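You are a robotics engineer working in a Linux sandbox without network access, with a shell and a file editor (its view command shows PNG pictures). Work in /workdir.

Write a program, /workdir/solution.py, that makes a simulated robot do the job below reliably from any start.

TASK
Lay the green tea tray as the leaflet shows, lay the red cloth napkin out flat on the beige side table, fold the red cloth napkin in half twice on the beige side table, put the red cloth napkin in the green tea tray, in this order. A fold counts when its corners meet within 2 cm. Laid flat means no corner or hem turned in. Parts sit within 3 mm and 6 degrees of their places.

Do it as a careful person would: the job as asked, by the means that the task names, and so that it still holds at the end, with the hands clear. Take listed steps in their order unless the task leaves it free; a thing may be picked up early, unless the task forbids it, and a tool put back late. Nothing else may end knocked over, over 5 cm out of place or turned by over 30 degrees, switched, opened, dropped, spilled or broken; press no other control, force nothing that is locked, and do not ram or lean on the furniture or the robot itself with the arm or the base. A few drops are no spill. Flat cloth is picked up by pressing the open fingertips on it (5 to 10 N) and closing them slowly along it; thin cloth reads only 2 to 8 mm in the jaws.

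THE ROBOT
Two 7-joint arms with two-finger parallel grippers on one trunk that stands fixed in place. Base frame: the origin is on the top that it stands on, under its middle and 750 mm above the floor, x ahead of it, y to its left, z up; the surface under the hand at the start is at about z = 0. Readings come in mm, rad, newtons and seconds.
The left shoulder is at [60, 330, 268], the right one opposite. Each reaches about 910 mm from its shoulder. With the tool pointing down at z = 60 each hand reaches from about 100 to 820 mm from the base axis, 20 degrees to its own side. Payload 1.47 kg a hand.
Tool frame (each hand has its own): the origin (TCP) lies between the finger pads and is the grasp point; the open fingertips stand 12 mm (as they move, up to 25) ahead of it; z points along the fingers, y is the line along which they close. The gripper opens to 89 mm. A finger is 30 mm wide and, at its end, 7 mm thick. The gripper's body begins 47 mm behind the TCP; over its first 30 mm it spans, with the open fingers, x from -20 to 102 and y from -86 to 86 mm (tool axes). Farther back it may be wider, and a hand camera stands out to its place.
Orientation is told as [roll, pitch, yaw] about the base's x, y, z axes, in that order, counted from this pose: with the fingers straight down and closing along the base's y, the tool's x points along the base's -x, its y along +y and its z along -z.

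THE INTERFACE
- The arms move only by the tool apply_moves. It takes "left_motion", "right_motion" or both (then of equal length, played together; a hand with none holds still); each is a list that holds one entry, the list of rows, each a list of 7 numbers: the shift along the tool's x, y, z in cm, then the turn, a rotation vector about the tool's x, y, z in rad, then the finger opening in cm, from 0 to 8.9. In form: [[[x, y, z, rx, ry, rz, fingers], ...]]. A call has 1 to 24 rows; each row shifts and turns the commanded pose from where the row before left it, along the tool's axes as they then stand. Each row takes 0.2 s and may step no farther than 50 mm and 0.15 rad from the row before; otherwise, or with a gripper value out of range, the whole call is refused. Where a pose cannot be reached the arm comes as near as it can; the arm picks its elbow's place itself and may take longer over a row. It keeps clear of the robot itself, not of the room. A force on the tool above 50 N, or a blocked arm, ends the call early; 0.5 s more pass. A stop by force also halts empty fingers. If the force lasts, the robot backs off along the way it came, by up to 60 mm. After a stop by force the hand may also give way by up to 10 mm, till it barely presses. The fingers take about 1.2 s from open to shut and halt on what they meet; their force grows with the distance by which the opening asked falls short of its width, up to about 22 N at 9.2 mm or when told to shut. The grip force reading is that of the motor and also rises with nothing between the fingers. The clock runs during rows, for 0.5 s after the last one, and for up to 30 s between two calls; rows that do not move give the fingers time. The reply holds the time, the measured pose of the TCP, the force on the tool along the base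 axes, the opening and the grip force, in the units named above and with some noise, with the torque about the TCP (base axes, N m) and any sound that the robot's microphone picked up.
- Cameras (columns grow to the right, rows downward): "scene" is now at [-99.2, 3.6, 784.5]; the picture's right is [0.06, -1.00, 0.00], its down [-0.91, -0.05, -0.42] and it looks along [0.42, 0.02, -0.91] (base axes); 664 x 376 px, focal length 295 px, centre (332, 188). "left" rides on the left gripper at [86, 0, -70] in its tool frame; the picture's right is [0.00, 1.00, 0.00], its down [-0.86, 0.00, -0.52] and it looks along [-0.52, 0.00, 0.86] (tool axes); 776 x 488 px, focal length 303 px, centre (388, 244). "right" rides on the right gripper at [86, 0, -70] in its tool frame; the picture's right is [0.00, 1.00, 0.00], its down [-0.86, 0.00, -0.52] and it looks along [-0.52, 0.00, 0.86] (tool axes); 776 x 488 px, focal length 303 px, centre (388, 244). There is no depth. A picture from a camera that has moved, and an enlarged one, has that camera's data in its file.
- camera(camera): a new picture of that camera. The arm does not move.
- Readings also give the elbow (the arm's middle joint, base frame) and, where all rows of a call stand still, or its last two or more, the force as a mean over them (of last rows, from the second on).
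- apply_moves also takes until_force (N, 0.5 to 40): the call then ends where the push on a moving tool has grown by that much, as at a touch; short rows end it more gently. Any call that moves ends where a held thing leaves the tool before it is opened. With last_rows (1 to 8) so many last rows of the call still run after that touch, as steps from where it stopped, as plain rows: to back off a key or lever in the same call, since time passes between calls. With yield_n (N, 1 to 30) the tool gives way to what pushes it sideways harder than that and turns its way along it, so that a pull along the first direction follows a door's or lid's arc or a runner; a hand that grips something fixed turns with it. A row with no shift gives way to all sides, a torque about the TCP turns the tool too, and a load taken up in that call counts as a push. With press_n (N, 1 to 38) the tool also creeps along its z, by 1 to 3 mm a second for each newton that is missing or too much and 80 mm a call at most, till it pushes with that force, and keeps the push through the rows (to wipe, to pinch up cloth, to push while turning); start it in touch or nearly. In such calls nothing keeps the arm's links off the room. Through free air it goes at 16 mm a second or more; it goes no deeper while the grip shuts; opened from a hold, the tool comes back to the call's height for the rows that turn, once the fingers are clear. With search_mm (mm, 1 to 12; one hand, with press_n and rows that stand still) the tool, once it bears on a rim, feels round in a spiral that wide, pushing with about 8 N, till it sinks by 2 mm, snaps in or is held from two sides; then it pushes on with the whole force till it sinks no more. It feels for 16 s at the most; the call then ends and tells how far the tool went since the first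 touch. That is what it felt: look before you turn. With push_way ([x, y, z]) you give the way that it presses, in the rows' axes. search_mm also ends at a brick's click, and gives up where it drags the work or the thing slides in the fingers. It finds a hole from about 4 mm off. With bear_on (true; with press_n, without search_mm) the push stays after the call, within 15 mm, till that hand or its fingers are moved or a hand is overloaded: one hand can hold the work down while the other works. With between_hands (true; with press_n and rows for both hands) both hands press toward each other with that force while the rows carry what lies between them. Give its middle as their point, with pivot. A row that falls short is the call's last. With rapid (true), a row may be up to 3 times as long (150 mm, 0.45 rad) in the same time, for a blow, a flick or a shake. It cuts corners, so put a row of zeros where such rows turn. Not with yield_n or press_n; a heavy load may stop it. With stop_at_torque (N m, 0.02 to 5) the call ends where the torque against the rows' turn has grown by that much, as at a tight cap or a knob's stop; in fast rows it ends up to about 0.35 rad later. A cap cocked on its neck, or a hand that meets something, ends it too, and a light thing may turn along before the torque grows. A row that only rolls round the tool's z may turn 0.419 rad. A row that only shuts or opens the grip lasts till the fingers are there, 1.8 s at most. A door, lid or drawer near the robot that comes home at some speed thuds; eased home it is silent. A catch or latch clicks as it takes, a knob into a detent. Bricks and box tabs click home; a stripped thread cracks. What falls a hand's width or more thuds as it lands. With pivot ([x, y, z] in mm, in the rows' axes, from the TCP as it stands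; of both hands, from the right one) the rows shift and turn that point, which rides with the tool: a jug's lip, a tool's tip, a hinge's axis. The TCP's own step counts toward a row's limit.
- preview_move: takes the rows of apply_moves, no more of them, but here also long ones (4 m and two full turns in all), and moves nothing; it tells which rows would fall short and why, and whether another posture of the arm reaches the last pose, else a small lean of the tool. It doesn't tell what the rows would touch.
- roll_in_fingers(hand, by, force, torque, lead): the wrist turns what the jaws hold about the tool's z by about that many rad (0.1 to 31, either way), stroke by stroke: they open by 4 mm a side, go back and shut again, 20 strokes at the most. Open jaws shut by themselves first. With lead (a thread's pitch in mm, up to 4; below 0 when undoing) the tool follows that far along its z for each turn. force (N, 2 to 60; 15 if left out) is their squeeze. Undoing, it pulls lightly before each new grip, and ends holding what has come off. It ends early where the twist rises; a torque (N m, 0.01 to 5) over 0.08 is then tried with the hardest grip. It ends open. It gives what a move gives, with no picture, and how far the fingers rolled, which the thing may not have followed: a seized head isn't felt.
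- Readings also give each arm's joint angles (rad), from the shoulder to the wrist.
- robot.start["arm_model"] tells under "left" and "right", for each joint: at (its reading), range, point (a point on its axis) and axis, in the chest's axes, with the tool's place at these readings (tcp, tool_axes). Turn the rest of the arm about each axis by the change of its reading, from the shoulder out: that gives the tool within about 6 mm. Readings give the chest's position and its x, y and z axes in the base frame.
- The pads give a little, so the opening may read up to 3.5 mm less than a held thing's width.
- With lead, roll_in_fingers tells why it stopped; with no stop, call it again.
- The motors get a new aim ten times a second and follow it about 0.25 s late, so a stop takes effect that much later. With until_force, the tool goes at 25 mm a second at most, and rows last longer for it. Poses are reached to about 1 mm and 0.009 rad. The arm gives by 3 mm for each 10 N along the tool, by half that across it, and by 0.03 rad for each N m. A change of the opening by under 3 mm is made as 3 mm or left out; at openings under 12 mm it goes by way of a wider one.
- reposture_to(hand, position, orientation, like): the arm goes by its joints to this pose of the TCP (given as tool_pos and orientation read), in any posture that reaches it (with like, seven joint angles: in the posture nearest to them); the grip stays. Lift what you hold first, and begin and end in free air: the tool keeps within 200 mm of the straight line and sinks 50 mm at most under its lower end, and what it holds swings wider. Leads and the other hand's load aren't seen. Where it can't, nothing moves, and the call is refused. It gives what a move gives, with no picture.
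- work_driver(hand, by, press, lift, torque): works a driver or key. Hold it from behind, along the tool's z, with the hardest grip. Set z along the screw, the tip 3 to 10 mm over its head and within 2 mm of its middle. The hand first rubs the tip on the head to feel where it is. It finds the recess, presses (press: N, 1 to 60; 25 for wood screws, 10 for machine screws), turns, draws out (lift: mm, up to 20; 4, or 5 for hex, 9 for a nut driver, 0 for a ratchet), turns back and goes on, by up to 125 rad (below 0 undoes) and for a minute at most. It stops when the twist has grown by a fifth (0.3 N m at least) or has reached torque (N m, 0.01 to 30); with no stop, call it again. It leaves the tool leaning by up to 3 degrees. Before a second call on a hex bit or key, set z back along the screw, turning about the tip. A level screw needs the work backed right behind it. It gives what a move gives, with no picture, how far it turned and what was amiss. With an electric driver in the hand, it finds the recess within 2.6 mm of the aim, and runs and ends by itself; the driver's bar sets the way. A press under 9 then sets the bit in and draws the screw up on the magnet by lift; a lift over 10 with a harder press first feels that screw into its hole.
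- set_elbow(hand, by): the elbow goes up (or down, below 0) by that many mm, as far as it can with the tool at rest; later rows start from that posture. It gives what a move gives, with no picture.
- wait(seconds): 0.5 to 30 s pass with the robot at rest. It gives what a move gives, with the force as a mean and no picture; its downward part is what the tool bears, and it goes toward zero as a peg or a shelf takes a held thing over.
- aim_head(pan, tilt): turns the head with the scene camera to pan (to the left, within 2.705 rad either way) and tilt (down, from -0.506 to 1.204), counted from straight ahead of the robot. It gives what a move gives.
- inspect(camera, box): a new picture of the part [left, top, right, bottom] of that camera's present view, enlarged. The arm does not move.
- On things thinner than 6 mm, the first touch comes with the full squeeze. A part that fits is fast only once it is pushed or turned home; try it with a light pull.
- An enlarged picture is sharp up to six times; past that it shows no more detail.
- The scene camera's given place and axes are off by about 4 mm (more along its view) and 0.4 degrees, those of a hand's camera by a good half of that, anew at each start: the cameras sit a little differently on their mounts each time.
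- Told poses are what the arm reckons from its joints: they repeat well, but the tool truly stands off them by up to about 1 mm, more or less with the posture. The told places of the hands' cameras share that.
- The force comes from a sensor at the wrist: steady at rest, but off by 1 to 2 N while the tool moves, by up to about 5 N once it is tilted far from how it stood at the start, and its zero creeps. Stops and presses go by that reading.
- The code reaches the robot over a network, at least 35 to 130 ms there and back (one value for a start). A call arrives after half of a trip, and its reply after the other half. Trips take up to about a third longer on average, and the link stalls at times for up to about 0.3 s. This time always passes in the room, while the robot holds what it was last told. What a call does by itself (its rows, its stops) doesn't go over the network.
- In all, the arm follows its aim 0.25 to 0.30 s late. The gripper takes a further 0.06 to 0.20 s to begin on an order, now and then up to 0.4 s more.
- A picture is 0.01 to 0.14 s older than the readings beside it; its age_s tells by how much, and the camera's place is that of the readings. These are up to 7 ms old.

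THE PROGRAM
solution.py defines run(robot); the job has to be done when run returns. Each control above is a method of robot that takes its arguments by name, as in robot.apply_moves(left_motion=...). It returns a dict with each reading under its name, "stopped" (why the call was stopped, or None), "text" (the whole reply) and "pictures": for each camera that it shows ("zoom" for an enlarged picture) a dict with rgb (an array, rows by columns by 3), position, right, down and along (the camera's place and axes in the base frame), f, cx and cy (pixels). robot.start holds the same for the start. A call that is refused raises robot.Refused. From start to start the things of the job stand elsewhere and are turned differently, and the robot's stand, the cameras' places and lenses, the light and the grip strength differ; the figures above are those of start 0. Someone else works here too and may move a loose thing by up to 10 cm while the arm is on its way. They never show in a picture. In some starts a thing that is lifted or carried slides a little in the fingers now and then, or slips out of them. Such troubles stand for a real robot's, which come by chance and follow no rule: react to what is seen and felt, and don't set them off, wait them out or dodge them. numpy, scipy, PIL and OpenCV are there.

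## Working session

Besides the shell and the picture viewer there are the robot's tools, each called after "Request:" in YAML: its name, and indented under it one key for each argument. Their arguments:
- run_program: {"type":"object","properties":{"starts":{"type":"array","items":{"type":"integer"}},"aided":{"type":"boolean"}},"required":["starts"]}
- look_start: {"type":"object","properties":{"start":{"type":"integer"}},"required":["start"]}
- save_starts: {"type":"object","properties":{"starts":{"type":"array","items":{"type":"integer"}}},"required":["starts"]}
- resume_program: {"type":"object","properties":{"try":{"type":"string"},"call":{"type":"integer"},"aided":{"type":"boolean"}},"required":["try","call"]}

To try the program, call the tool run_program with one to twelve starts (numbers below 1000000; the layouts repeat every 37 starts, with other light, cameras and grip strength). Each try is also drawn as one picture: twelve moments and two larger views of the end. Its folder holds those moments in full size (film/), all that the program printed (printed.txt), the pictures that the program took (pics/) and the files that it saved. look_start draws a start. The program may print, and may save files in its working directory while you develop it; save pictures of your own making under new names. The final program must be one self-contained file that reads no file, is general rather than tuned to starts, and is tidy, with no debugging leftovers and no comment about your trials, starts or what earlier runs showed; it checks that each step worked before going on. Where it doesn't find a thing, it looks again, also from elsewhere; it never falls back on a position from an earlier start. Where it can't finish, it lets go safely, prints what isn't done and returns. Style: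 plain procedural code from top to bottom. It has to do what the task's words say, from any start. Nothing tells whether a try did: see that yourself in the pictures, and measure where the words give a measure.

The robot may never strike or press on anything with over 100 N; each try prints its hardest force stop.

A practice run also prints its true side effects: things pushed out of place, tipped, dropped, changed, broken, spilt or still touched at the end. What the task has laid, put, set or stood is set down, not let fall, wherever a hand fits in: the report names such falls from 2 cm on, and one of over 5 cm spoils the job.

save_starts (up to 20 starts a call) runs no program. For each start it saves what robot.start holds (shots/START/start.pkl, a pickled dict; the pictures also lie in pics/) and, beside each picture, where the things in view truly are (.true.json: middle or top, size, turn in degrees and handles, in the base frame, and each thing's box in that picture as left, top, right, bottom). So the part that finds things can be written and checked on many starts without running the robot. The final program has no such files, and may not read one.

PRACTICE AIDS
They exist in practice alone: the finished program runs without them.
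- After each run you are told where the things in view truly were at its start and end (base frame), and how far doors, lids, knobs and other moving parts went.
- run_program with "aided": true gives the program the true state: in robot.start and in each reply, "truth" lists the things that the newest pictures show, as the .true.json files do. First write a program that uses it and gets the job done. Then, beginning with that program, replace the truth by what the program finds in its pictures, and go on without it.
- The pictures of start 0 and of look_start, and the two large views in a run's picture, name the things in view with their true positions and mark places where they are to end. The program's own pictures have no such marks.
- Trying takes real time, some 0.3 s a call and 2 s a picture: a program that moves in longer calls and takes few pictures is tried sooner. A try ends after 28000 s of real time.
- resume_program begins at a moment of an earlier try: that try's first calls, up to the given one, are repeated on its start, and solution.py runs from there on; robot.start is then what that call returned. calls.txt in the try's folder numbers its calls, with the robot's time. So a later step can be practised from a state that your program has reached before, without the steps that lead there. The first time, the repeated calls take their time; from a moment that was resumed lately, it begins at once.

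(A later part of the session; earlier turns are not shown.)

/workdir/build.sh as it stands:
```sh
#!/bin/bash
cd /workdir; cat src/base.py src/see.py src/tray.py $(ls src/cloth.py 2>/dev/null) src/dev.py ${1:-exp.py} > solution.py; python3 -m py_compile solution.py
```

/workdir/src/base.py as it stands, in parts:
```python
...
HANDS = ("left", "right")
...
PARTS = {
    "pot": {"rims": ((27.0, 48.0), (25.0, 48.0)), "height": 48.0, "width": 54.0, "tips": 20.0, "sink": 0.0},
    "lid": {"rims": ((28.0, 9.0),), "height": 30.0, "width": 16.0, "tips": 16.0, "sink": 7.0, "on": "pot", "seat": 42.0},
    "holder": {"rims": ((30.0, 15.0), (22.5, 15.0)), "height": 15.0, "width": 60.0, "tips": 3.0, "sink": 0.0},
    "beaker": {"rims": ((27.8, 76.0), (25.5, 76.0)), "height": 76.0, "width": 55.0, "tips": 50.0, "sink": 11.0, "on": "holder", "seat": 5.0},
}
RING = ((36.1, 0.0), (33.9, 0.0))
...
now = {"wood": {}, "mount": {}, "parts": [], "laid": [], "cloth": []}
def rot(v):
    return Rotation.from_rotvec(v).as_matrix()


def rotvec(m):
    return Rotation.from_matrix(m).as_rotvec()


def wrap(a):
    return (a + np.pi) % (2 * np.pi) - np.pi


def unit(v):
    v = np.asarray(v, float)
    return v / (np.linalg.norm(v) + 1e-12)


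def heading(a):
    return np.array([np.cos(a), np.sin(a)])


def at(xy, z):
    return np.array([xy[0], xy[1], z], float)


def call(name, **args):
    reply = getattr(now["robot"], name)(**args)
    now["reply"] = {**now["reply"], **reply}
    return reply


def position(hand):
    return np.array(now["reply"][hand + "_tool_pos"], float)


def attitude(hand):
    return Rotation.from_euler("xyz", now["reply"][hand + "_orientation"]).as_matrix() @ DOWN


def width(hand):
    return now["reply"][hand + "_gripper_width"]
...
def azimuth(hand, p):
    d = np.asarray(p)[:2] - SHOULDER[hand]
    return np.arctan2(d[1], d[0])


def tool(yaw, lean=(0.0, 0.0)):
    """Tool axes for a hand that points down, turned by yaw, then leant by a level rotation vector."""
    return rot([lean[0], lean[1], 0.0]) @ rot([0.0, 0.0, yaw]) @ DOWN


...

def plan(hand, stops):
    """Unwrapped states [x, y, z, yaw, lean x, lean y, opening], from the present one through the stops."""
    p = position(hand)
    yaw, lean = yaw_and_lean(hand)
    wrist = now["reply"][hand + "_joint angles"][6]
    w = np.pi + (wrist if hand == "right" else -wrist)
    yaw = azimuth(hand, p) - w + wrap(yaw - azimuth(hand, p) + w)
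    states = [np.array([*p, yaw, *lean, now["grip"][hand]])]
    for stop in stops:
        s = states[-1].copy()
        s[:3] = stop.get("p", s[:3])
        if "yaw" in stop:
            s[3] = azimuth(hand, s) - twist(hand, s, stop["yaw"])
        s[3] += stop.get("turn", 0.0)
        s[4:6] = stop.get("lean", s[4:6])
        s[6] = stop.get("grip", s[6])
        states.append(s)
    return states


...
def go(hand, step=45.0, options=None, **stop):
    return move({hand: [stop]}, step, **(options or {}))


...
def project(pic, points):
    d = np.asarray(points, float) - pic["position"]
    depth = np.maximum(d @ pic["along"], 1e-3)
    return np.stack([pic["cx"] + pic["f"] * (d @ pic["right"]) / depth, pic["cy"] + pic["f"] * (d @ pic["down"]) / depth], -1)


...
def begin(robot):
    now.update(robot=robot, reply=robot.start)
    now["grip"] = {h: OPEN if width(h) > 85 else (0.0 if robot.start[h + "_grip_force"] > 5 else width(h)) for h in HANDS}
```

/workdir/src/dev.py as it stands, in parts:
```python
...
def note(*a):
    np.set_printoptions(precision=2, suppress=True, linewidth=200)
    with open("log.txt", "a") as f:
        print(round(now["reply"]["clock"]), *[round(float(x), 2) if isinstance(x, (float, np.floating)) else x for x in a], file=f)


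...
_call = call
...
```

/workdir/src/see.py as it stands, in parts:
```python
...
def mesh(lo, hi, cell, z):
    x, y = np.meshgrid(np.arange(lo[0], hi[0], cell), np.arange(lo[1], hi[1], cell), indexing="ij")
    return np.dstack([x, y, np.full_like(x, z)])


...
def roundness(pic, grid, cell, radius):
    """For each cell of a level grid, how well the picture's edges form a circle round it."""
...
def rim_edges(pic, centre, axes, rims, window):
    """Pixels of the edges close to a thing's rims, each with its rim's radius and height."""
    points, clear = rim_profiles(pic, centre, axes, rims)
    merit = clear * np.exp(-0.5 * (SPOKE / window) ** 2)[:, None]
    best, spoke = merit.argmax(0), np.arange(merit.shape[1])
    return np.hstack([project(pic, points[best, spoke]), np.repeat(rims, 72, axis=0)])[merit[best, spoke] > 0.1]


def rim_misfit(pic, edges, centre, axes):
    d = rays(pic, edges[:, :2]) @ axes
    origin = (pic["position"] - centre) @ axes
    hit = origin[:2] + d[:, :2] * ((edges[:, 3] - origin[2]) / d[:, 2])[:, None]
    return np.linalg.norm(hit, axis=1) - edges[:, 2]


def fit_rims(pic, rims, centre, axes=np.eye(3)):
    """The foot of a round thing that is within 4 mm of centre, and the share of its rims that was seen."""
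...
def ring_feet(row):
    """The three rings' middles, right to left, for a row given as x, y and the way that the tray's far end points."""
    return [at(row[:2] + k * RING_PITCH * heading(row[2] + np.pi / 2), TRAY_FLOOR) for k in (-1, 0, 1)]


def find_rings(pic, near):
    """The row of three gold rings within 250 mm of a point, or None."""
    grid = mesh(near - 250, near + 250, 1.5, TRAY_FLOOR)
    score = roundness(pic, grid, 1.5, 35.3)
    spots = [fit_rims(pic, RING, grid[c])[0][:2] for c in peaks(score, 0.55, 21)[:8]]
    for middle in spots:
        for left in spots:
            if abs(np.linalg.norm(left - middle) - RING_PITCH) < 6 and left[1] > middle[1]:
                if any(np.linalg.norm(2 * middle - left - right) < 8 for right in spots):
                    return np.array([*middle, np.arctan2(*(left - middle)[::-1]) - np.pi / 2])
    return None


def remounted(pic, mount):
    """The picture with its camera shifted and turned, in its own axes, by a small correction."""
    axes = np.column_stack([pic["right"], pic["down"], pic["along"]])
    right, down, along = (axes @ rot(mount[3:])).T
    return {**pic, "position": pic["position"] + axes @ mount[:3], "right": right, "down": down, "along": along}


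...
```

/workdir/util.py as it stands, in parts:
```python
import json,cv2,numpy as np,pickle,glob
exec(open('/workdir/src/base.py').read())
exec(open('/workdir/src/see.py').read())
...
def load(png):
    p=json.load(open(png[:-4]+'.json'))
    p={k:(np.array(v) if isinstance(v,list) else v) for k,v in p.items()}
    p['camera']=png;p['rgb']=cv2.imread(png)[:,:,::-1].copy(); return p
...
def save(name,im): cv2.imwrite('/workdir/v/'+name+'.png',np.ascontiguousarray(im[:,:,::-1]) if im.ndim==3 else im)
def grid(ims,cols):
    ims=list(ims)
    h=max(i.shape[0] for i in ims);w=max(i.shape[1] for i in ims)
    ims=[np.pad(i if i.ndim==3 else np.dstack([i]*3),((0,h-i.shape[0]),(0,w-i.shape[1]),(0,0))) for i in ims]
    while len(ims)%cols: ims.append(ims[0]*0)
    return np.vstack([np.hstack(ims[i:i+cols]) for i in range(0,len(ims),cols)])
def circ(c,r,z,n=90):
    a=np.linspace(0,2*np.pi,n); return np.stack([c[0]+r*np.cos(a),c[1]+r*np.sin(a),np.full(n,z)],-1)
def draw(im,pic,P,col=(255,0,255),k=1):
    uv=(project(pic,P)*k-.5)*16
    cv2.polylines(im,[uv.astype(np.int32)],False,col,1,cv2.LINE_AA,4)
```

View /workdir/v/a.png

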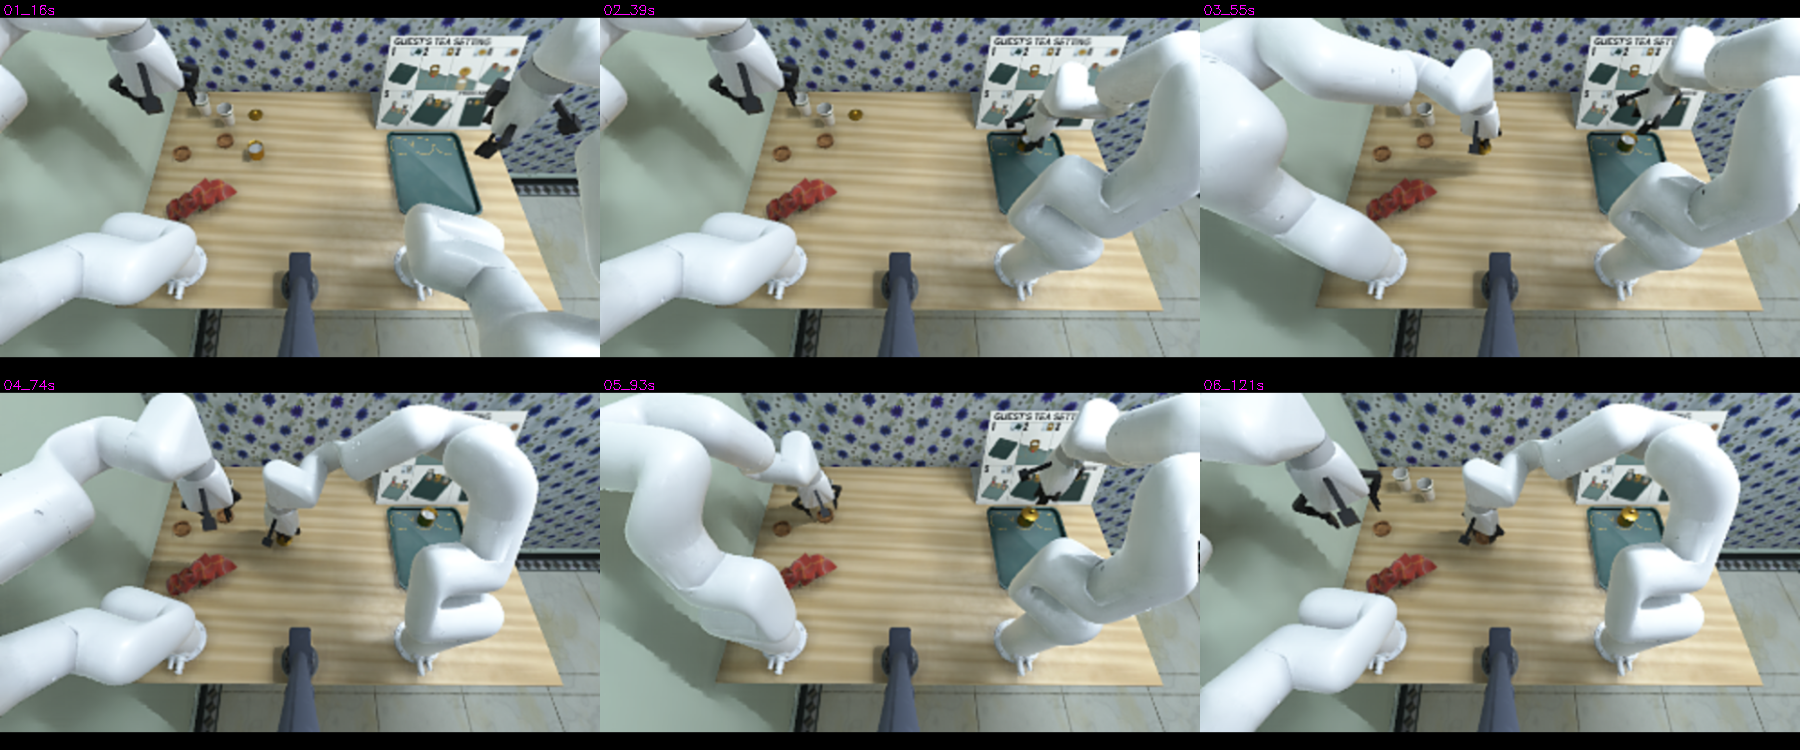

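```bash
cd /workdir && cat > t1.py <<'E'
from util import *
import sys
ims=[]
for s in (1,13):
  for name,kind,k,z in (('pot1','pot',1,4),('lid1','lid',1,45),('holder0','holder',0,4),('holder2','holder',2,4),('beaker0','beaker',0,9),('beaker2','beaker',2,9)):
    d=pickle.load(open(f'runs/010_start{s}/after_{name}.pkl','rb')); pic=d['pic']
    tr=[t for t in d['truth'] if t['name'].endswith('tray')][0]
    ring=np.array([tr['centre'][0]+107.5,tr['centre'][1]+78*(k-1),4.])
    t=min([t for t in d['truth'] if t['name'].endswith(kind)],key=lambda t:np.linalg.norm(np.array(t['centre'][:2])-ring[:2]))
    fr,sh=fit_rims(pic,RING,ring)
    rims=PARTS[kind]['rims']
    g=mesh(ring[:2]-56,ring[:2]+56,1.5,z+rims[0][1]); sc=np.mean([roundness(pic,g,1.5,r) for r,_ in rims],0); c=np.unravel_index(sc.argmax(),sc.shape)
    fp,sp=fit_rims(pic,rims,at(g[c],z))
    print(s,name,'true',np.array(t['centre'][:2])-ring[:2],'meas',(fp-fr)[:2],'ringerr',(fr-ring)[:2],round(sh,2),round(sp,2),round(float(sc.max()),2),pic['position'])
    im=pic['rgb'].copy(); im=cv2.resize(im,None,fx=2,fy=2,interpolation=cv2.INTER_CUBIC); draw(im,pic,circ(fr,35,4),k=2); draw(im,pic,circ(fp,rims[0][0],z+rims[0][1]),(0,255,255),2)
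    u,v=(project(pic,ring+[0,0,30])*2).astype(int); ims.append(im[max(v-170,0):v+170,max(u-150,0):u+150])
save('a',grid(ims,6))
st=pickle.load(open('shots/1/start.pkl','rb')); print(st['arm_model']['left'])
for s in range(37):
    ts=[t for f in glob.glob(f'shots/{s}/pics/*.true.json') for t in (lambda j: j if isinstance(j,list) else j.get('things',j))(json.load(open(f)))]
    tr=[t for t in ts if t['name'].endswith('tray')]
    if tr:
        wall=tr[0]['centre'][1]+920; far=tr[0]['centre'][0]+365
        P={(t['name'],tuple(t['centre'])) for t in ts if any(t['name'].endswith(k) for k in PARTS)}
        print(s,wall,far,'min wall',min(wall-c[1] for _,c in P),'max',max(wall-c[1] for _,c in P),'far',min(far-c[0] for _,c in P),len(P),end=' | ')
E
python3 t1.py
```

```text
Traceback (most recent call last):
  File "/workdir/t1.py", line 8, in <module>
    ring=np.array([tr['centre'][0]+107.5,tr['centre'][1]+78*(k-1),4.])
                   ~~^^^^^^^^^^
KeyError: 'centre'
```

View /workdir/v/a.png

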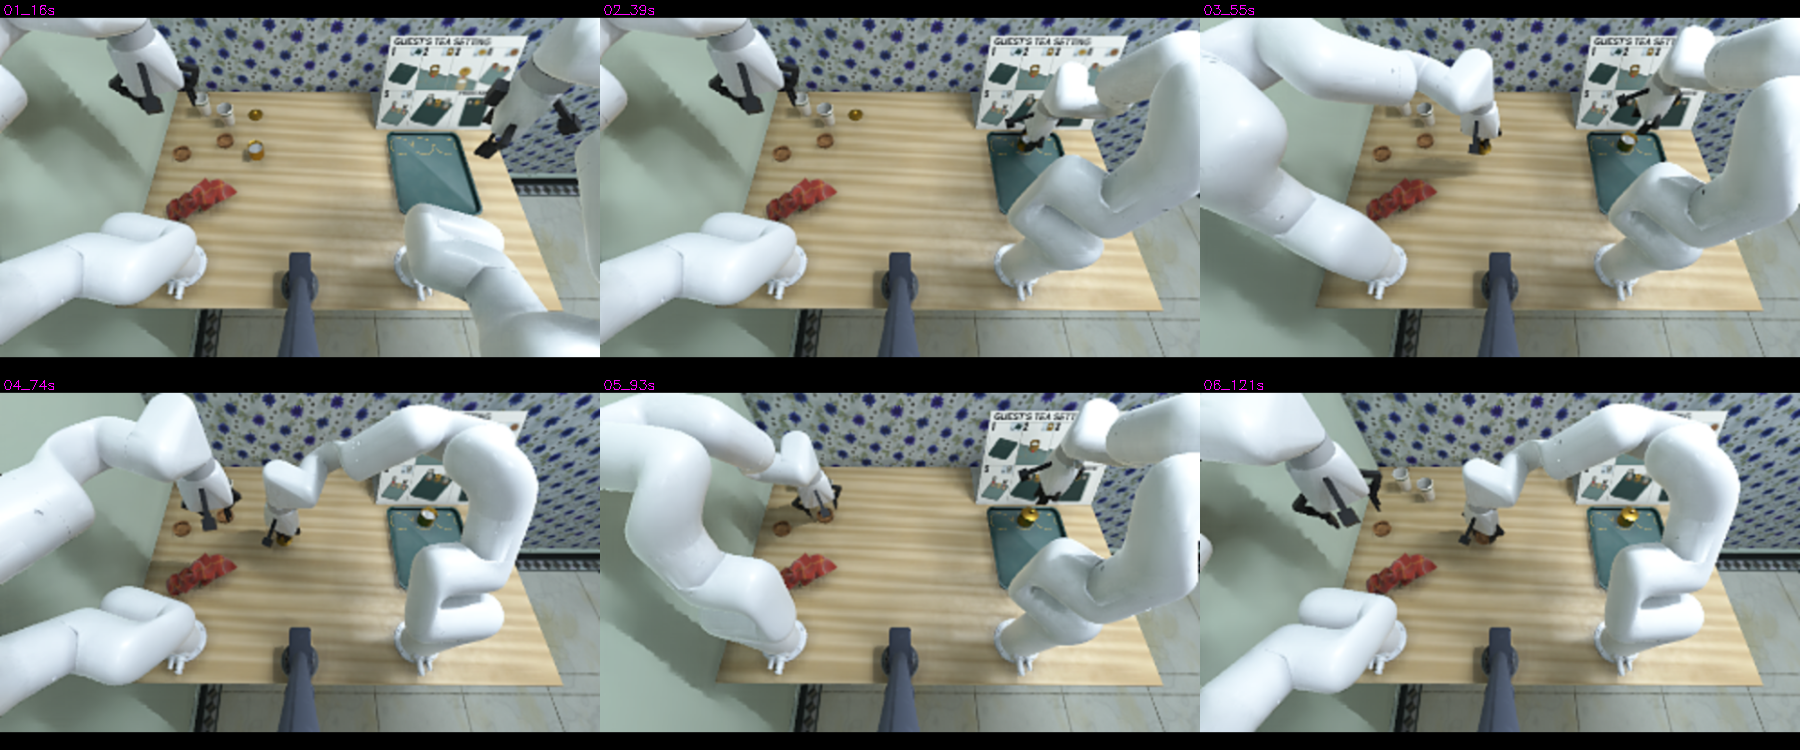

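```bash
cd /workdir && python3 - <<'E'
import pickle,glob,json
d=pickle.load(open('runs/010_start1/after_pot1.pkl','rb'))
for t in d['truth']: print(t)
print(open(glob.glob('shots/1/pics/*scene.true.json')[0]).read()[:600].replace('\n','').replace('  ',''))
E
```

```text
{'name': 'wooden cup holder', 'centre': [440.0, 414.0, 8.0], 'size': [60.0, 60.0, 15.0], 'yaw': 67.0, 'tilt': 0, 'foot_top_z': [0.0, 15.0]}
{'name': 'white tea beaker', 'centre': [633.0, 362.0, 38.0], 'size': [56.0, 55.0, 76.0], 'yaw': -83.0, 'tilt': 0, 'foot_top_z': [0.0, 76.0]}
{'name': 'wooden cup holder', 'centre': [496.0, 270.0, 8.0], 'size': [60.0, 60.0, 15.0], 'yaw': -118.0, 'tilt': 0, 'foot_top_z': [0.0, 15.0]}
{'name': 'white tea beaker', 'centre': [585.0, 268.0, 38.0], 'size': [56.0, 55.0, 76.0], 'yaw': 5.0, 'tilt': 0, 'foot_top_z': [0.0, 76.0]}
{'name': 'brass sugar pot', 'centre': [477.0, -437.0, 28.0], 'size': [54.0, 54.0, 48.0], 'yaw': 41.0, 'tilt': 0, 'foot_top_z': [4.0, 52.0]}
{'name': 'sugar pot lid', 'centre': [617.0, 171.0, 15.0], 'size': [56.0, 56.0, 30.0], 'yaw': 130.0, 'tilt': 0, 'foot_top_z': [0.0, 30.0]}
{'name': 'red cloth napkin', 'centre': [264.0, 314.0, 25.0], 'corners': [[294.0, 205.0, 1.0], [325.0, 239.0, 2.0], [235.0, 416.0, 19.0], [193.0, 397.0, 14.0]], 'top_z': 69.0, 'own_corners': [[317.0, 306.0, 1.0], [294.0, 205.0, 1.0], [325.0, 301.0, 43.0], [232.0, 416.0, 5.0]], 'lies_open': 0.18}
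{'name': 'beige side table', 'top': [347.0, -104.0, 0.0], 'size': [1180.0, 780.0], 'yaw': -90.0}
{'name': 'tea tray', 'top': [372.0, -434.0, 4.0], 'size': [244.0, 309.0], 'yaw': -90.0}
{'name': 'green tea tray', 'centre': [372.0, -434.0, 10.0], 'size': [250.0, 315.0, 20.0], 'yaw': -90.0, 'tilt': 0, 'foot_top_z': [0.0, 20.0]}
{'name': 'tea tray leaflet', 'centre': [651.0, -487.0, 133.0], 'size': [420.0, 193.0, 265.0], 'yaw': -90.0, 'tilt': 0, 'foot_top_z': [0.0, 265.0]}
{"time_s": 0.0, "things": [{"name": "wooden cup holder", "centre": [440.0, 414.0, 8.0], "size": [60.0, 60.0, 15.0], "yaw": 67.0, "tilt": 0, "foot_top_z": [0.0, 15.0], "box": [143, 146, 166, 166]}, {"name": "white tea beaker", "centre": [633.0, 362.0, 38.0], "size": [56.0, 55.0, 76.0], "yaw": -83.0, "tilt": 0, "foot_top_z": [0.0, 76.0], "box": [152, 80, 180, 108]}, {"name": "wooden cup holder", "centre": [496.0, 270.0, 8.0], "size": [60.0, 60.0, 15.0], "yaw": -118.0, "tilt": 0, "foot_top_z": [0.0, 15.0], "box": [192, 122, 214, 141]}, {"name": "white tea beaker", "centre": [585.0, 268.0, 38.0], 
```

```bash
cd /workdir && sed -i "s/endswith('tray')/endswith('green tea tray')/g" t1.py && python3 t1.py
```

```text
1 pot1 true [-2.5 -3. ] meas [-2.35 -2.63] ringerr [ 0.81 -0.31] 0.7 0.6 0.87 [ 478.06 -350.02  209.24]
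1 lid1 true [-4.5 -4. ] meas [-4.63 -2.07] ringerr [ 0.66 -0.29] 0.72 0.49 0.87 [ 475.56 -352.91  215.04]
1 holder0 true [-0.5  2. ] meas [-1.79  2.33] ringerr [ 0.88 -1.75] 0.68 0.47 0.86 [ 477.35 -595.5   209.43]
1 holder2 true [-0.5  0. ] meas [-0.94 -0.87] ringerr [1.37 0.71] 0.64 0.51 0.87 [ 479.56 -271.32  209.44]
1 beaker0 true [-1.5  4. ] meas [-2.21  4.14] ringerr [ 0.68 -1.56] 0.74 0.47 0.86 [ 477.44 -592.49  210.14]
1 beaker2 true [-2.5 -2. ] meas [-3.32 -2.51] ringerr [1.2 0.6] 0.72 0.51 0.81 [ 478.65 -273.21  209.54]
13 pot1 true [-0.5 -2. ] meas [-1.45 -1.72] ringerr [ 0.67 -0.  ] 0.75 0.51 0.87 [477.61 -99.2  208.27]
13 lid1 true [-2.5 -3. ] meas [-3.03 -4.15] ringerr [ 0.18 -0.01] 0.7 0.51 0.83 [ 473.99 -100.51  220.97]
13 holder0 true [0.5 3. ] meas [-0.51  2.38] ringerr [0.47 0.13] 0.69 0.46 0.83 [ 480.48 -347.49  209.76]
13 holder2 true [-1.5  1. ] meas [-2.46 -0.82] ringerr [0.27 2.07] 0.66 0.54 0.87 [478.5  -19.11 207.96]
13 beaker0 true [-1.5  4. ] meas [-2.32  3.53] ringerr [ 0.43 -0.15] 0.75 0.49 0.85 [ 480.78 -345.9   209.87]
13 beaker2 true [-4.5 -2. ] meas [-4.4  -4.08] ringerr [0.1  2.01] 0.7 0.51 0.83 [477.51 -21.8  209.57]
{'at': [0.36163, -0.46199, -0.08866, 2.27573, -0.04067, 1.32715, -2.85047], 'range': [[-3.05433, 3.05433], [-2.02458, 2.05949], [-3.05433, 3.05433], [-0.05236, 3.15905], [-3.05433, 3.05433], [-1.65806, 3.10669], [-3.05433, 3.05433]], 'point': [[60.0, 330.0, 0.0], [60.0, 330.0, 0.0], [-62.2, 376.2, 262.3], [-16.7, 364.0, 285.6], [320.4, 265.9, 277.9], [320.4, 265.9, 277.9], [393.1, 244.1, 180.9]], 'axis': [[0.0, 0.0, -1.0], [0.3537, 0.9354, 0.0], [0.4169, -0.1577, -0.8952], [0.2782, 0.9597, -0.0395], [-0.9292, 0.2793, 0.2419], [0.2879, 0.9577, 0.0], [0.0005, -0.0002, 1.0]], 'slides': [False, False, False, False, False, False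, False], 'tcp': [393.0, 244.1, 31.1], 'tool_axes': [[-1.0, 0.0008, 0.0005], [0.0008, 1.0, 0.0002], [-0.0005, 0.0002, -1.0]]}
1 486.0 737.0 min wall 72.0 max 333.0 far 104.0 6 | 2 486.0 737.0 min wall 70.0 max 341.0 far 74.0 6 | 4 636.0 737.0 min wall 113.0 max 357.0 far 71.0 6 | 5 686.0 687.0 min wall 62.0 max 329.0 far 92.0 6 | 6 636.0 737.0 min wall 100.0 max 352.0 far 95.0 6 | 7 536.0 737.0 min wall 116.0 max 343.0 far 110.0 6 | 8 736.0 737.0 min wall 154.0 max 367.0 far 121.0 6 | 10 486.0 737.0 min wall 124.0 max 355.0 far 81.0 6 | 12 586.0 737.0 min wall 84.0 max 335.0 far 121.0 6 | 13 736.0 737.0 min wall 88.0 max 356.0 far 118.0 6 | 16 486.0 737.0 min wall 95.0 max 374.0 far 115.0 6 | 17 736.0 687.0 min wall 64.0 max 364.0 far 173.0 6 | 18 486.0 737.0 min wall 160.0 max 337.0 far 65.0 6 | 20 686.0 737.0 min wall 62.0 max 378.0 far 78.0 6 | 23 736.0 687.0 min wall 65.0 max 379.0 far 130.0 6 | 25 636.0 737.0 min wall 64.0 max 377.0 far 62.0 6 | 26 486.0 737.0 min wall 78.0 max 379.0 far 148.0 6 | 27 686.0 737.0 min wall 142.0 max 379.0 far 53.0 6 | 28 536.0 687.0 min wall 149.0 max 339.0 far 71.0 6 | 29 486.0 737.0 min wall 145.0 max 357.0 far 78.0 6 | 30 486.0 737.0 min wall 149.0 max 373.0 far 82.0 6 | 31 686.0 687.0 min wall 107.0 max 350.0 far 138.0 6 | 32 486.0 737.0 min wall 103.0 max 366.0 far 126.0 6 | 34 686.0 687.0 min wall 138.0 max 337.0 far 100.0 6 | 36 536.0 687.0 min wall 119.0 max 343.0 far 50.0 6 | 
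```

View /workdir/v/a.png

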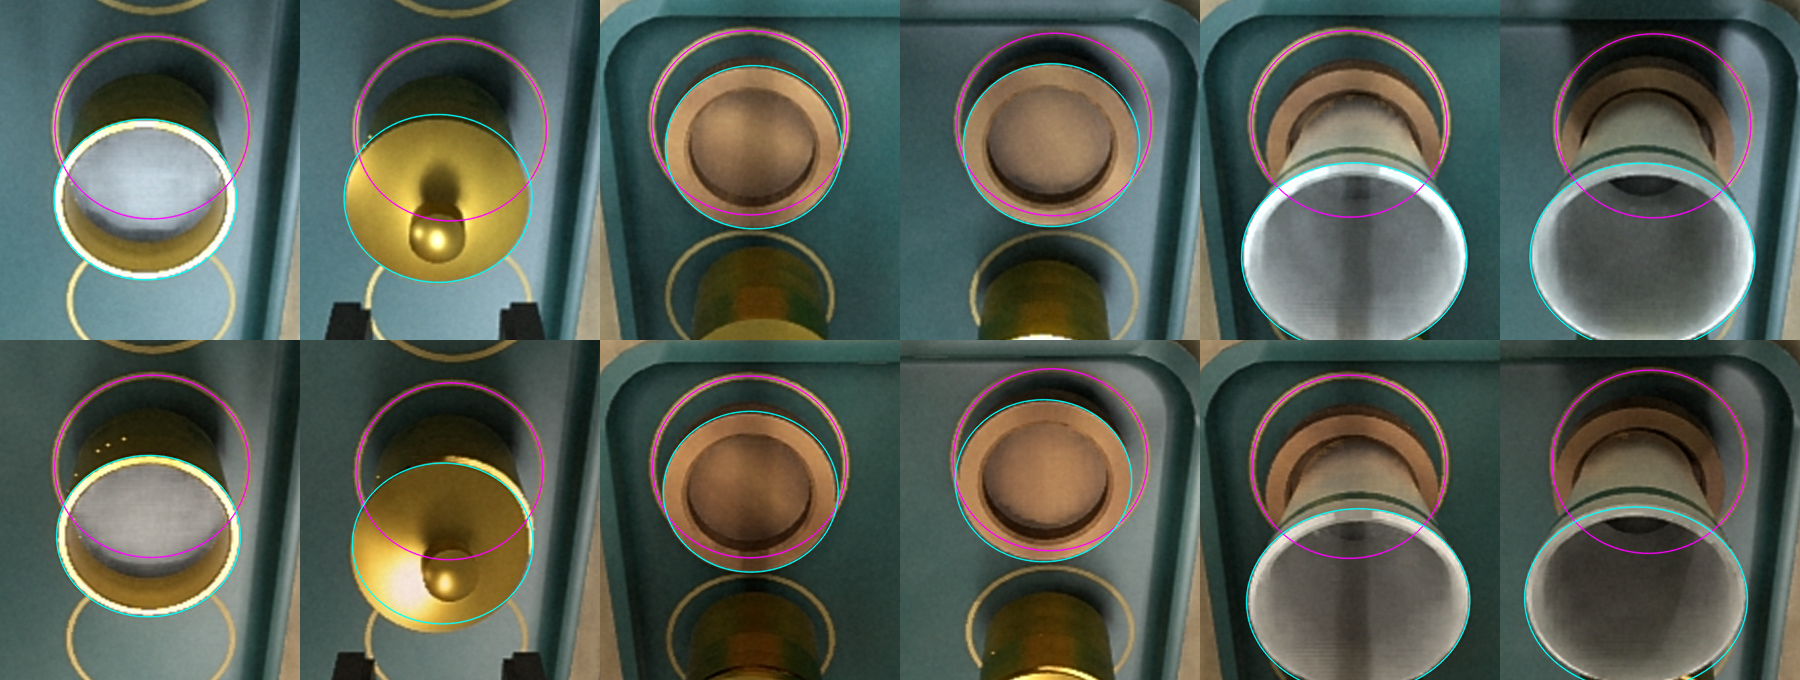

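```bash
cd /workdir && ls runs/009_start0/*.pkl && cat > t2.py <<'E'
from util import *
for run in sorted(glob.glob('runs/009_*'))+['runs/010_start1','runs/010_start13']:
    fs=[f for f in sorted(glob.glob(run+'/*.pkl')) if 'held' not in f]
    if '010' in run: fs=[f for f in fs if 'pot' in f or 'lid' in f]
    views=[]
    for f in fs:
        d=pickle.load(open(f,'rb')); pic=d['pic']
        if 'camera' in pic and pic['camera']!='right': continue
        if pic['rgb'].shape[1]!=776: continue
        tr=[t for t in d['truth'] or [] if t['name']=='green tea tray']
        if not tr: continue
        c=np.array(tr[0]['centre'][:2]); row=find_rings(pic,c+[107,0])
        if row is None: continue
        if np.linalg.norm(pic['position'][:2]-row[:2])>260: continue
        views.append((pic,row,c))
    edges=[]
    for i,(pic,row,c) in enumerate(views):
        for k,foot in enumerate(ring_feet(row)):
            e=rim_edges(pic,fit_rims(pic,RING,foot)[0],np.eye(3),RING,0.6)
            edges.append((pic,k,e))
    def mis(q):
        out=[]
        for pic,k,e in edges:
            p=remounted(pic,q[:6]); p['f']=pic['f']*(1+q[12])
            e=e.copy(); e[:,2]=np.where(e[:,2]>35,q[10],q[11])
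            foot=at(q[6:8]+(k-1)*q[9]*heading(q[8]+np.pi/2),4.0)
            out.append(rim_misfit(p,e,foot,np.eye(3)))
        return np.concatenate(out+[q[:6]/[5,5,5,.008,.008,.008],[q[12]/0.01]])
    if len(views)<2: print(run,'few'); continue
    q0=np.r_[np.zeros(6),views[0][1],78,36.1,33.9,0]
    r=least_squares(mis,q0,loss='soft_l1',f_scale=.3,x_scale=[1,1,1,.005,.005,.005,1,1,.01,1,1,1,.01])
    q=r.x
    print(run,len(views),[int(v[0]['position'][2]) for v in views],'mount',q[:3],q[3:6]*1000,'row',q[6:8]-views[0][2],'pitch',q[9:12],'f',round(q[12],4),'res',np.median(abs(r.fun)).round(3))
E
python3 t2.py
```

```text
runs/009_start0/napkin.pkl
runs/009_start0/ring0.pkl
runs/009_start0/ring1.pkl
runs/009_start0/scene.pkl
runs/009_start0/survey0.pkl
runs/009_start0/survey1.pkl
runs/009_start0 2 [239, 180] mount [-0.56 -3.76 -4.94] [-10.02   9.27   2.28] row [107.62   3.3 ] pitch [78.68 35.44 33.5 ] f 0.0432 res 0.398
runs/009_start13 2 [240, 180] mount [-0.18 -2.11 -2.8 ] [-4.58 -3.38 -1.24] row [107.43   0.48] pitch [79.3  36.71 34.41] f -0.0018 res 0.107
runs/009_start18 2 [240, 181] mount [-0.31  0.68 -1.64] [0.86 1.57 0.96] row [107.56  -0.29] pitch [78.62 36.42 34.09] f -0.0002 res 0.093
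runs/009_start2 2 [240, 180] mount [-0.1   0.42  1.28] [-1.12  1.25  0.73] row [106.71  -0.71] pitch [78.61 36.32 34.17] f 0.0019 res 0.09
runs/009_start25 2 [241, 181] mount [ 0.12  0.13 -2.06] [0.28 1.46 0.75] row [107.28  -0.67] pitch [78.92 36.7  34.05] f 0.0009 res 0.138
runs/009_start5 2 [240, 180] mount [-0.11 -2.6  -4.54] [-5.19  1.03  0.6 ] row [108.2   -0.57] pitch [78.93 36.59 34.19] f 0.0016 res 0.121
runs/010_start1 2 [209, 153] mount [-0.02  0.87 -2.88] [ 0.12 -0.25 -1.49] row [108.22  -0.59] pitch [78.97 36.54 34.29] f -0.0005 res 0.106
runs/010_start13 2 [208, 156] mount [-0.    0.95 -2.77] [-0.55 -2.51 -0.02] row [107.61  -0.4 ] pitch [79.12 36.63 34.39] f -0.0043 res 0.103
```

```bash
cd /workdir && sed -i 's/^RING = .*/RING = ((36.55, 0.0), (34.25, 0.0))/; s/^RING_PITCH = .*/RING_PITCH = 78.9/; s/"seat": 42.0/"seat": 41.0/' src/base.py && sed -i 's/roundness(pic, grid, 1.5, 35.3)/roundness(pic, grid, 1.5, 35.6)/' src/see.py && python3 - <<'E'
s=open('/workdir/src/base.py').read()
s=s.replace('''def plan(hand, stops):''','''def joints(hand):
    return np.array(now["reply"][hand + "_joint angles"], float)


def skeleton(hand, angles):
    """For given joint angles: a point on each joint's axis, the axes, and the tool's place and axes."""
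    model = now["arm"][hand]
    turned, shift, points, axes = np.eye(3), np.zeros(3), [], []
    for point, axis, change in zip(model["point"], model["axis"], np.asarray(angles) - model["at"]):
        points.append(turned @ point + shift)
        axes.append(turned @ axis)
        turn = rot(unit(axes[-1]) * change)
        turned, shift = turn @ turned, turn @ (shift - points[-1]) + points[-1]
    return np.array(points) + now["chest"], np.array(axes), turned @ model["tcp"] + shift + now["chest"], turned @ model["tool_axes"]


def plan(hand, stops):''')
s=s.replace('''    now.update(robot=robot, reply=robot.start)
''','''    now.update(robot=robot, reply=robot.start, arm=robot.start["arm_model"], chest=np.array(robot.start["chest position"], float))
''')
open('/workdir/src/base.py','w').write(s)
d=open('/workdir/src/dev.py').read()
i=d.index('def call(name')
d=d[:i]+'''def call(name, **args):
    r = _call(name, **args)
    if r.get("stopped") and "as much as was asked" not in r["stopped"]:
        note("STOP", name, r["stopped"])
    odd = [l for l in r["text"].split("\\n") if not l.startswith(("clock", "left_", "right_", "chest", "head pan", "left joints", "right joints")) and not any(w in l for w in ("hardest press", "stops so far", "as much as was asked", "stopped in row"))]
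    if odd and name not in ("camera", "inspect") and odd != now.get("odd"):
        note("TEXT", name, odd)
        now["odd"] = odd
    if "left_elbow" in r:
        import json
        with open("joints.txt", "a") as f:
            print(json.dumps([name, r["clock"]] + [r[h + k] for h in HANDS for k in ("_tool_pos", "_orientation", "_joint angles", "_elbow", "_wrist_force", "_gripper_width")]), file=f)
    return r
'''
open('/workdir/src/dev.py','w').write(d)
E
python3 -c "
import pickle; st=pickle.load(open('/workdir/shots/13/start.pkl','rb')); print([k for k in st]); print(st['arm_model']['left']['tool_axes'], st['left_orientation'])"
cat > exp.py <<'E'


def solve(hand, side):
    p, r, q0 = position(hand), attitude(hand), joints(hand)
    n = np.r_[heading(azimuth(hand, p) + np.pi / 2), 0]
    def f(q):
        pts, ax, t, R = skeleton(hand, q)
        return np.r_[t - p, 300 * rotvec(r.T @ R), 0.3 * ((pts[3] - pts[0]) @ n - side), 1.0 * (q - q0)]
    return least_squares(f, q0).x


def run(robot):
    begin(robot)
    print(skeleton("left", joints("left"))[2:], position("left"), attitude("left"))
    go("right", p=[300, -400, 330])
    for side in (0, -80, -160):
        go("left", p=[400, 400, 300], yaw=1.2)
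        q = solve("left", side)
        t = now["reply"]["clock"]
        note("before", joints("left"), "want", q)
        call("reposture_to", hand="left", position=position("left").tolist(), orientation=now["reply"]["left_orientation"], like=q.tolist())
        note("after", joints("left"), now["reply"]["left_elbow"], now["reply"]["clock"] - t)
        for p in ([500, 420, 200], [620, 420, 140], [500, 250, 140], [400, 50, 140], [250, 50, 250], [250, 50, 400], [260, 300, 300], [400, 400, 300]):
            go("left", p=p)
            note(p, joints("left"), now["reply"]["left_elbow"])
        go("left", turn=1.5)
        note("turn", joints("left"), now["reply"]["left_elbow"])
        go("left", turn=-1.5)
        note("turn", joints("left"), now["reply"]["left_elbow"])
E
./build.sh
```

```text
['stopped', 'text', 'clock', 'left_tool_pos', 'left_orientation', 'left_wrist_force', 'left_torque', 'left_gripper_width', 'left_grip_force', 'left_joint angles', 'left_elbow', 'right_tool_pos', 'right_orientation', 'right_wrist_force', 'right_torque', 'right_gripper_width', 'right_grip_force', 'right_joint angles', 'right_elbow', 'chest position', 'chest axes', 'head pan, tilt', 'pictures', 'arm_model']
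[[-1.0, 0.0001, -0.0002], [0.0001, 1.0, -0.0011], [0.0002, -0.0011, -1.0]] [-0.002, 0.0, 0.0]
```

Request:
run_program:
  starts: [13]

```text
start 13: the program ran to its end; ended at 80 s after 38 calls; force stops 0; side effects: none; picture: runs/011_start13/film.png
truly, at the start (base frame, mm): wooden cup holder middle [445.0, 648.0, 8.0], turned 29.0 degrees; white tea beaker middle [555.0, 598.0, 38.0], turned -60.0 degrees; wooden cup holder middle [410.0, 535.0, 8.0], turned -122.0 degrees; white tea beaker middle [619.0, 478.0, 38.0], turned 129.0 degrees; brass sugar pot middle [420.0, 396.0, 24.0], turned 174.0 degrees; sugar pot lid middle [530.0, 380.0, 15.0], turned -112.0 degrees; red cloth napkin middle [258.0, 512.0, 21.0], its own corners [[274.0, 493.0, 3.0], [232.0, 396.0, 1.0], [274.0, 421.0, 1.0], [284.0, 634.0, 1.0]], 23% lying open; beige side table top [347.0, 146.0, 0.0], turned -90.0 degrees; tea tray top [372.0, -184.0, 4.0], turned -90.0 degrees; green tea tray middle [372.0, -184.0, 10.0], turned -90.0 degrees; tea tray leaflet middle [650.0, -206.0, 133.0], turned -90.0 degrees
truly, at the end (base frame, mm): wooden cup holder middle [445.0, 648.0, 8.0], turned 29.0 degrees; white tea beaker middle [555.0, 598.0, 38.0], turned -60.0 degrees; wooden cup holder middle [410.0, 535.0, 8.0], turned -122.0 degrees; white tea beaker middle [619.0, 478.0, 38.0], turned 129.0 degrees; brass sugar pot middle [420.0, 396.0, 24.0], turned 174.0 degrees; sugar pot lid middle [530.0, 380.0, 15.0], turned -112.0 degrees; red cloth napkin middle [258.0, 512.0, 21.0], its own corners [[274.0, 493.0, 3.0], [232.0, 396.0, 1.0], [274.0, 421.0, 1.0], [284.0, 634.0, 1.0]], 23% lying open; beige side table top [347.0, 146.0, 0.0], turned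 -90.0 degrees; tea tray top [372.0, -184.0, 4.0], turned -90.0 degrees; green tea tray middle [372.0, -184.0, 10.0], turned -90.0 degrees
(array([152.4938808 , 608.42317176, 239.92702442]), array([[-9.99999589e-01, -8.83802463e-04,  3.01864678e-04],
       [-8.84753934e-04,  9.99997256e-01, -2.43434269e-03],
       [-2.99601474e-04, -2.43458860e-03, -9.99997616e-01]])) [153.  608.6 240.2] [[-1.        0.        0.      ]
 [ 0.        0.999998 -0.002   ]
 [ 0.       -0.002    -0.999998]]
```

```bash
cd /workdir && cat runs/011_start13/log.txt
```

```text
12 before [ 0.41 -0.52 -0.49  2.25 -0.24  1.36 -1.91] want [-0.2  -0.45  0.    2.26 -0.    1.33 -2.14]
13 after [-0.22 -0.45  0.01  2.26  0.01  1.33 -2.15] [-16.9, 312.1, 555.2] 1.6
15 [500, 420, 200] [-0.2  -0.03  0.    2.16  0.    1.02 -2.14] [101.9, 339.2, 563.2]
17 [620, 420, 140] [-0.18  0.41  0.02  1.76 -0.01  0.98 -2.09] [220.9, 358.0, 517.1]
19 [500, 250, 140] [ 0.02  0.05  0.16  2.26 -0.01  0.84 -1.75] [126.2, 320.0, 558.0]
21 [400, 50, 140] [ 0.28  0.02  0.41  2.29 -0.01  0.84 -1.24] [107.0, 295.0, 559.9]
23 [250, 50, 250] [ 0.45 -0.52  0.45  2.42  0.23  1.21 -1.18] [-45.0, 355.2, 545.0]
25 [250, 50, 400] [ 0.4  -0.48  0.4   1.96  0.18  1.63 -1.16] [-33.8, 348.0, 549.9]
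28 [260, 300, 300] [ 0.31 -1.   -0.1   2.57 -0.08  1.57 -1.68] [-146.0, 402.1, 471.1]
29 [400, 400, 300] [ 0.31 -0.49 -0.41  2.25 -0.19  1.35 -1.95] [-24.9, 378.9, 549.0]
32 turn [ 0.02 -0.45 -0.18  2.26 -0.08  1.33 -0.56] [-21.1, 340.9, 554.1]
35 turn [ 0.3  -0.49 -0.41  2.26 -0.19  1.35 -1.96] [-25.1, 377.9, 549.0]
36 before [ 0.3  -0.49 -0.4   2.26 -0.19  1.35 -1.95] want [-0.81 -0.52  0.48  2.26  0.24  1.36 -2.37]
38 after [-0.87 -0.53  0.53  2.25  0.26  1.37 -2.4 ] [9.0, 228.9, 544.1] 2.2
40 [500, 420, 200] [-0.91 -0.05  0.69  2.17  0.04  1.01 -2.17] [102.2, 328.9, 563.0]
42 [620, 420, 140] [-0.73  0.5   0.67  1.75 -0.36  1.02 -1.87] [214.1, 423.0, 505.0]
44 [500, 250, 140] [-0.68  0.07  0.87  2.26 -0.08  0.84 -1.7 ] [129.1, 334.1, 558.1]
46 [400, 50, 140] [-0.38  0.05  1.08  2.28 -0.06  0.84 -1.2 ] [112.9, 302.2, 560.1]
47 [250, 50, 250] [-0.04 -0.73  0.81  2.39  0.52  1.33 -1.44] [-107.1, 285.2, 511.0]
49 [250, 50, 400] [-0.09 -0.64  0.68  1.94  0.39  1.72 -1.39] [-80.1, 285.1, 526.7]
51 [260, 300, 300] [-0.08 -1.    0.13  2.57  0.11  1.58 -1.94] [-157.9, 306.2, 469.9]
52 [400, 400, 300] [-0.17 -0.44 -0.03  2.26 -0.01  1.33 -2.13] [-16.9, 318.1, 554.9]
55 turn [-0.44 -0.45  0.19  2.26  0.09  1.33 -0.73] [-10.0, 285.9, 554.2]
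58 turn [-0.17 -0.44 -0.03  2.26 -0.01  1.33 -2.12] [-18.0, 318.0, 554.9]
59 before [-0.17 -0.45 -0.03  2.26 -0.02  1.33 -2.13] want [-1.27 -0.71  0.79  2.23  0.48  1.47 -2.62]
61 after [-1.17 -0.65  0.73  2.24  0.42  1.43 -2.55] [34.8, 182.0, 524.9] 2.1
63 [500, 420, 200] [-1.46 -0.1   1.23  2.16  0.11  1.02 -2.23] [107.9, 312.0, 560.8]
64 [620, 420, 140] [-0.92  0.62  0.94  1.72 -0.55  1.09 -1.75] [212.0, 460.0, 489.1]
66 [500, 250, 140] [-1.13  0.18  1.34  2.26 -0.24  0.86 -1.58] [134.0, 366.9, 553.9]
67 [400, 50, 140] [-1.13 -0.09  1.8   2.29  0.12  0.84 -1.34] [89.1, 272.9, 559.0]
70 [250, 50, 250] [-1.35  0.62  2.46  2.4  -0.39  1.27 -0.61] [123.1, 455.1, 530.9]
71 [250, 50, 400] [-1.3   0.57  2.56  1.96 -0.3   1.67 -0.64] [120.1, 440.0, 537.9]
73 [260, 300, 300] [-1.7   1.39  2.58  2.5  -0.59  1.94 -0.85] [50.1, 612.2, 364.1]
75 [400, 400, 300] [-1.61  1.35  2.28  2.15 -0.95  2.   -1.19] [89.2, 610.0, 365.1]
78 turn [-1.88  1.05  2.24  2.19 -0.76  1.72  0.12] [26.8, 568.9, 442.1]
80 turn [-1.61  1.34  2.27  2.15 -0.94  1.99 -1.19] [88.1, 609.0, 368.0]
```

```bash
cd /workdir && cat > t3.py <<'E'
from util import *
import time
st=pickle.load(open('shots/13/start.pkl','rb'))
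now.update(arm=st['arm_model'],chest=np.array(st['chest position']))
L=[json.loads(l) for l in open('runs/011_start13/joints.txt')]
def follow(hand,q,p,r,w=np.ones(7)):
    pts,ax,t,R=skeleton(hand,q)
    J=np.vstack([np.cross(ax,t-pts).T/300,ax.T])*w
    e=np.r_[(p-t)/300,rotvec(r@R.T)]
    return q+w*(J.T@np.linalg.solve(J@J.T+1e-4*np.eye(6),e))
t0=time.time()
for a,b in zip(L[:-1],L[1:]):
    if b[0]!='apply_moves': continue
    q=np.array(a[4]); pa,pb=np.array(a[2]),np.array(b[2]); ya,yb=a[3][2],b[3][2]; yb=ya+wrap(yb-ya)
    n=int(max(np.linalg.norm(pb-pa)/30,abs(yb-ya)/.14,1))+1
    for i in range(1,n+1): q=follow('left',q,pa+(pb-pa)*i/n,tool(ya+(yb-ya)*i/n))
    q=follow('left',q,pb,tool(yb))
    print(pb,np.array(b[4])-q, skeleton('left',q)[0][3]-b[5])
print(time.time()-t0)
E
python3 t3.py
```

```text
[312.9 473.9 278.7] [ 1.58  0.38 -1.06  0.05 -0.84 -0.28 -5.37] [ 215.99 -226.29  -82.89]
[400.  400.5 299.8] [-0.01  0.01  0.01 -0.    0.01  0.   -0.  ] [-1.04  2.28 -1.04]
[499.7 420.4 199.7] [ 0.01  0.   -0.01 -0.01 -0.    0.01 -0.  ] [-1.08 -0.93 -0.37]
[619.4 420.6 142. ] [-0. -0.  0. -0.  0.  0. -0.] [ 0.44 -0.11 -0.42]
[500.8 249.4 138.9] [-0.01  0.    0.01 -0.    0.    0.   -0.  ] [-0.53  0.1   0.25]
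[399.4  49.9 140.3] [ 0.  0. -0. -0.  0.  0.  0.] [-0.22 -0.24  0.04]
[250.4  51.  249.4] [ 0.01  0.   -0.01  0.   -0.01 -0.    0.  ] [-0.86 -1.61  0.29]
[250.9  48.4 399. ] [-0.02 -0.    0.01 -0.    0.01  0.   -0.01] [0.87 1.36 0.31]
[259.9 300.4 300.7] [ 0.  0. -0. -0.  0.  0. -0.] [ 0.01  0.11 -0.63]
[400.9 399.5 300.3] [ 0.01  0.   -0.01 -0.   -0.    0.01 -0.  ] [-0.7  -0.12 -0.02]
[401.1 399.5 300.1] [-0.  0. -0. -0.  0.  0. -0.] [-0.65 -0.15  0.01]
[401.1 399.7 300. ] [-0.  0.  0. -0.  0.  0.  0.] [-0.29  0.97  0.03]
[400.  399.5 300. ] [-0.  0.  0. -0. -0.  0.  0.] [-0.39  0.85 -0.37]
[499.1 421.4 200. ] [ 0.05  0.   -0.05  0.   -0.    0.    0.  ] [ 0.23 -0.39 -0.29]
[619.6 420.5 140.2] [-0.01  0.    0.01 -0.   -0.01  0.01  0.  ] [-0.6  -1.06  0.97]
[501.4 249.7 139. ] [ 0.03 -0.   -0.03  0.    0.    0.   -0.  ] [-0.17  1.   -0.48]
[400.   49.5 140.8] [ 0.05 -0.   -0.05 -0.   -0.    0.    0.  ] [ 0.97  0.44 -0.54]
[250.1  50.2 250.1] [-0.01 -0.01  0.    0.    0.01  0.   -0.01] [2.39 1.34 1.19]
[250.8  49.7 400.1] [ 0.  0. -0. -0. -0.  0.  0.] [ 0.05 -0.85  0.03]
[259.8 299.8 299.8] [-0.  0. -0. -0.  0.  0. -0.] [-0.57  0.42 -0.99]
[401.1 399.8 300.7] [ 0.    0.   -0.   -0.   -0.    0.01  0.  ] [-1.05 -0.29  0.21]
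[401.  399.6 300.4] [ 0.  0. -0. -0.  0.  0. -0.] [-0.34 -0.61 -0.35]
[400.9 399.4 301. ] [-0.  0.  0. -0. -0.  0.  0.] [-0.42  0.75  0.12]
[400.1 400.6 300. ] [-0.  0.  0. -0. -0.  0.  0.] [-0.88  0.32 -0.02]
[499.9 420.1 199.8] [ 0.04  0.03 -0.03 -0.   -0.03  0.    0.03] [ 0.32 -7.57 -0.09]
[620.4 420.9 140.4] [ 0.03 -0.02 -0.05 -0.    0.04 -0.01 -0.03] [-1.59  7.4  -3.99]
[498.9 249.2 138.7] [ 0.  0. -0. -0. -0.  0.  0.] [-0.47 -0.36  0.3 ]
[399.5  50.6 140. ] [-0.45 -0.2   0.43 -0.    0.26  0.   -0.2 ] [36.2  43.4  -0.82]
[250.3  49.8 249.8] [ 0.14  0.06 -0.11 -0.01 -0.08  0.03  0.08] [-24.9   -9.29   8.73]
[249.3  50.3 400.5] [ 0.  0. -0.  0. -0. -0.  0.] [-1.18 -1.32  0.97]
[260.3 300.4 299.9] [-0.01 -0.    0.    0.    0.   -0.   -0.  ] [ 2.07 -0.29 -0.79]
[400.2 400.7 300.1] [ 0.01  0.   -0.   -0.01  0.    0.01  0.  ] [-1.7  -0.55  1.74]
[399.9 400.3 300.3] [-0.01 -0.01  0.    0.    0.01 -0.01 -0.01] [ 2.23  3.46 -4.  ]
[400.5 400.3 300.8] [ 0.    0.   -0.   -0.   -0.    0.01  0.  ] [-1.03 -0.08  0.44]
0.08066558837890625
```

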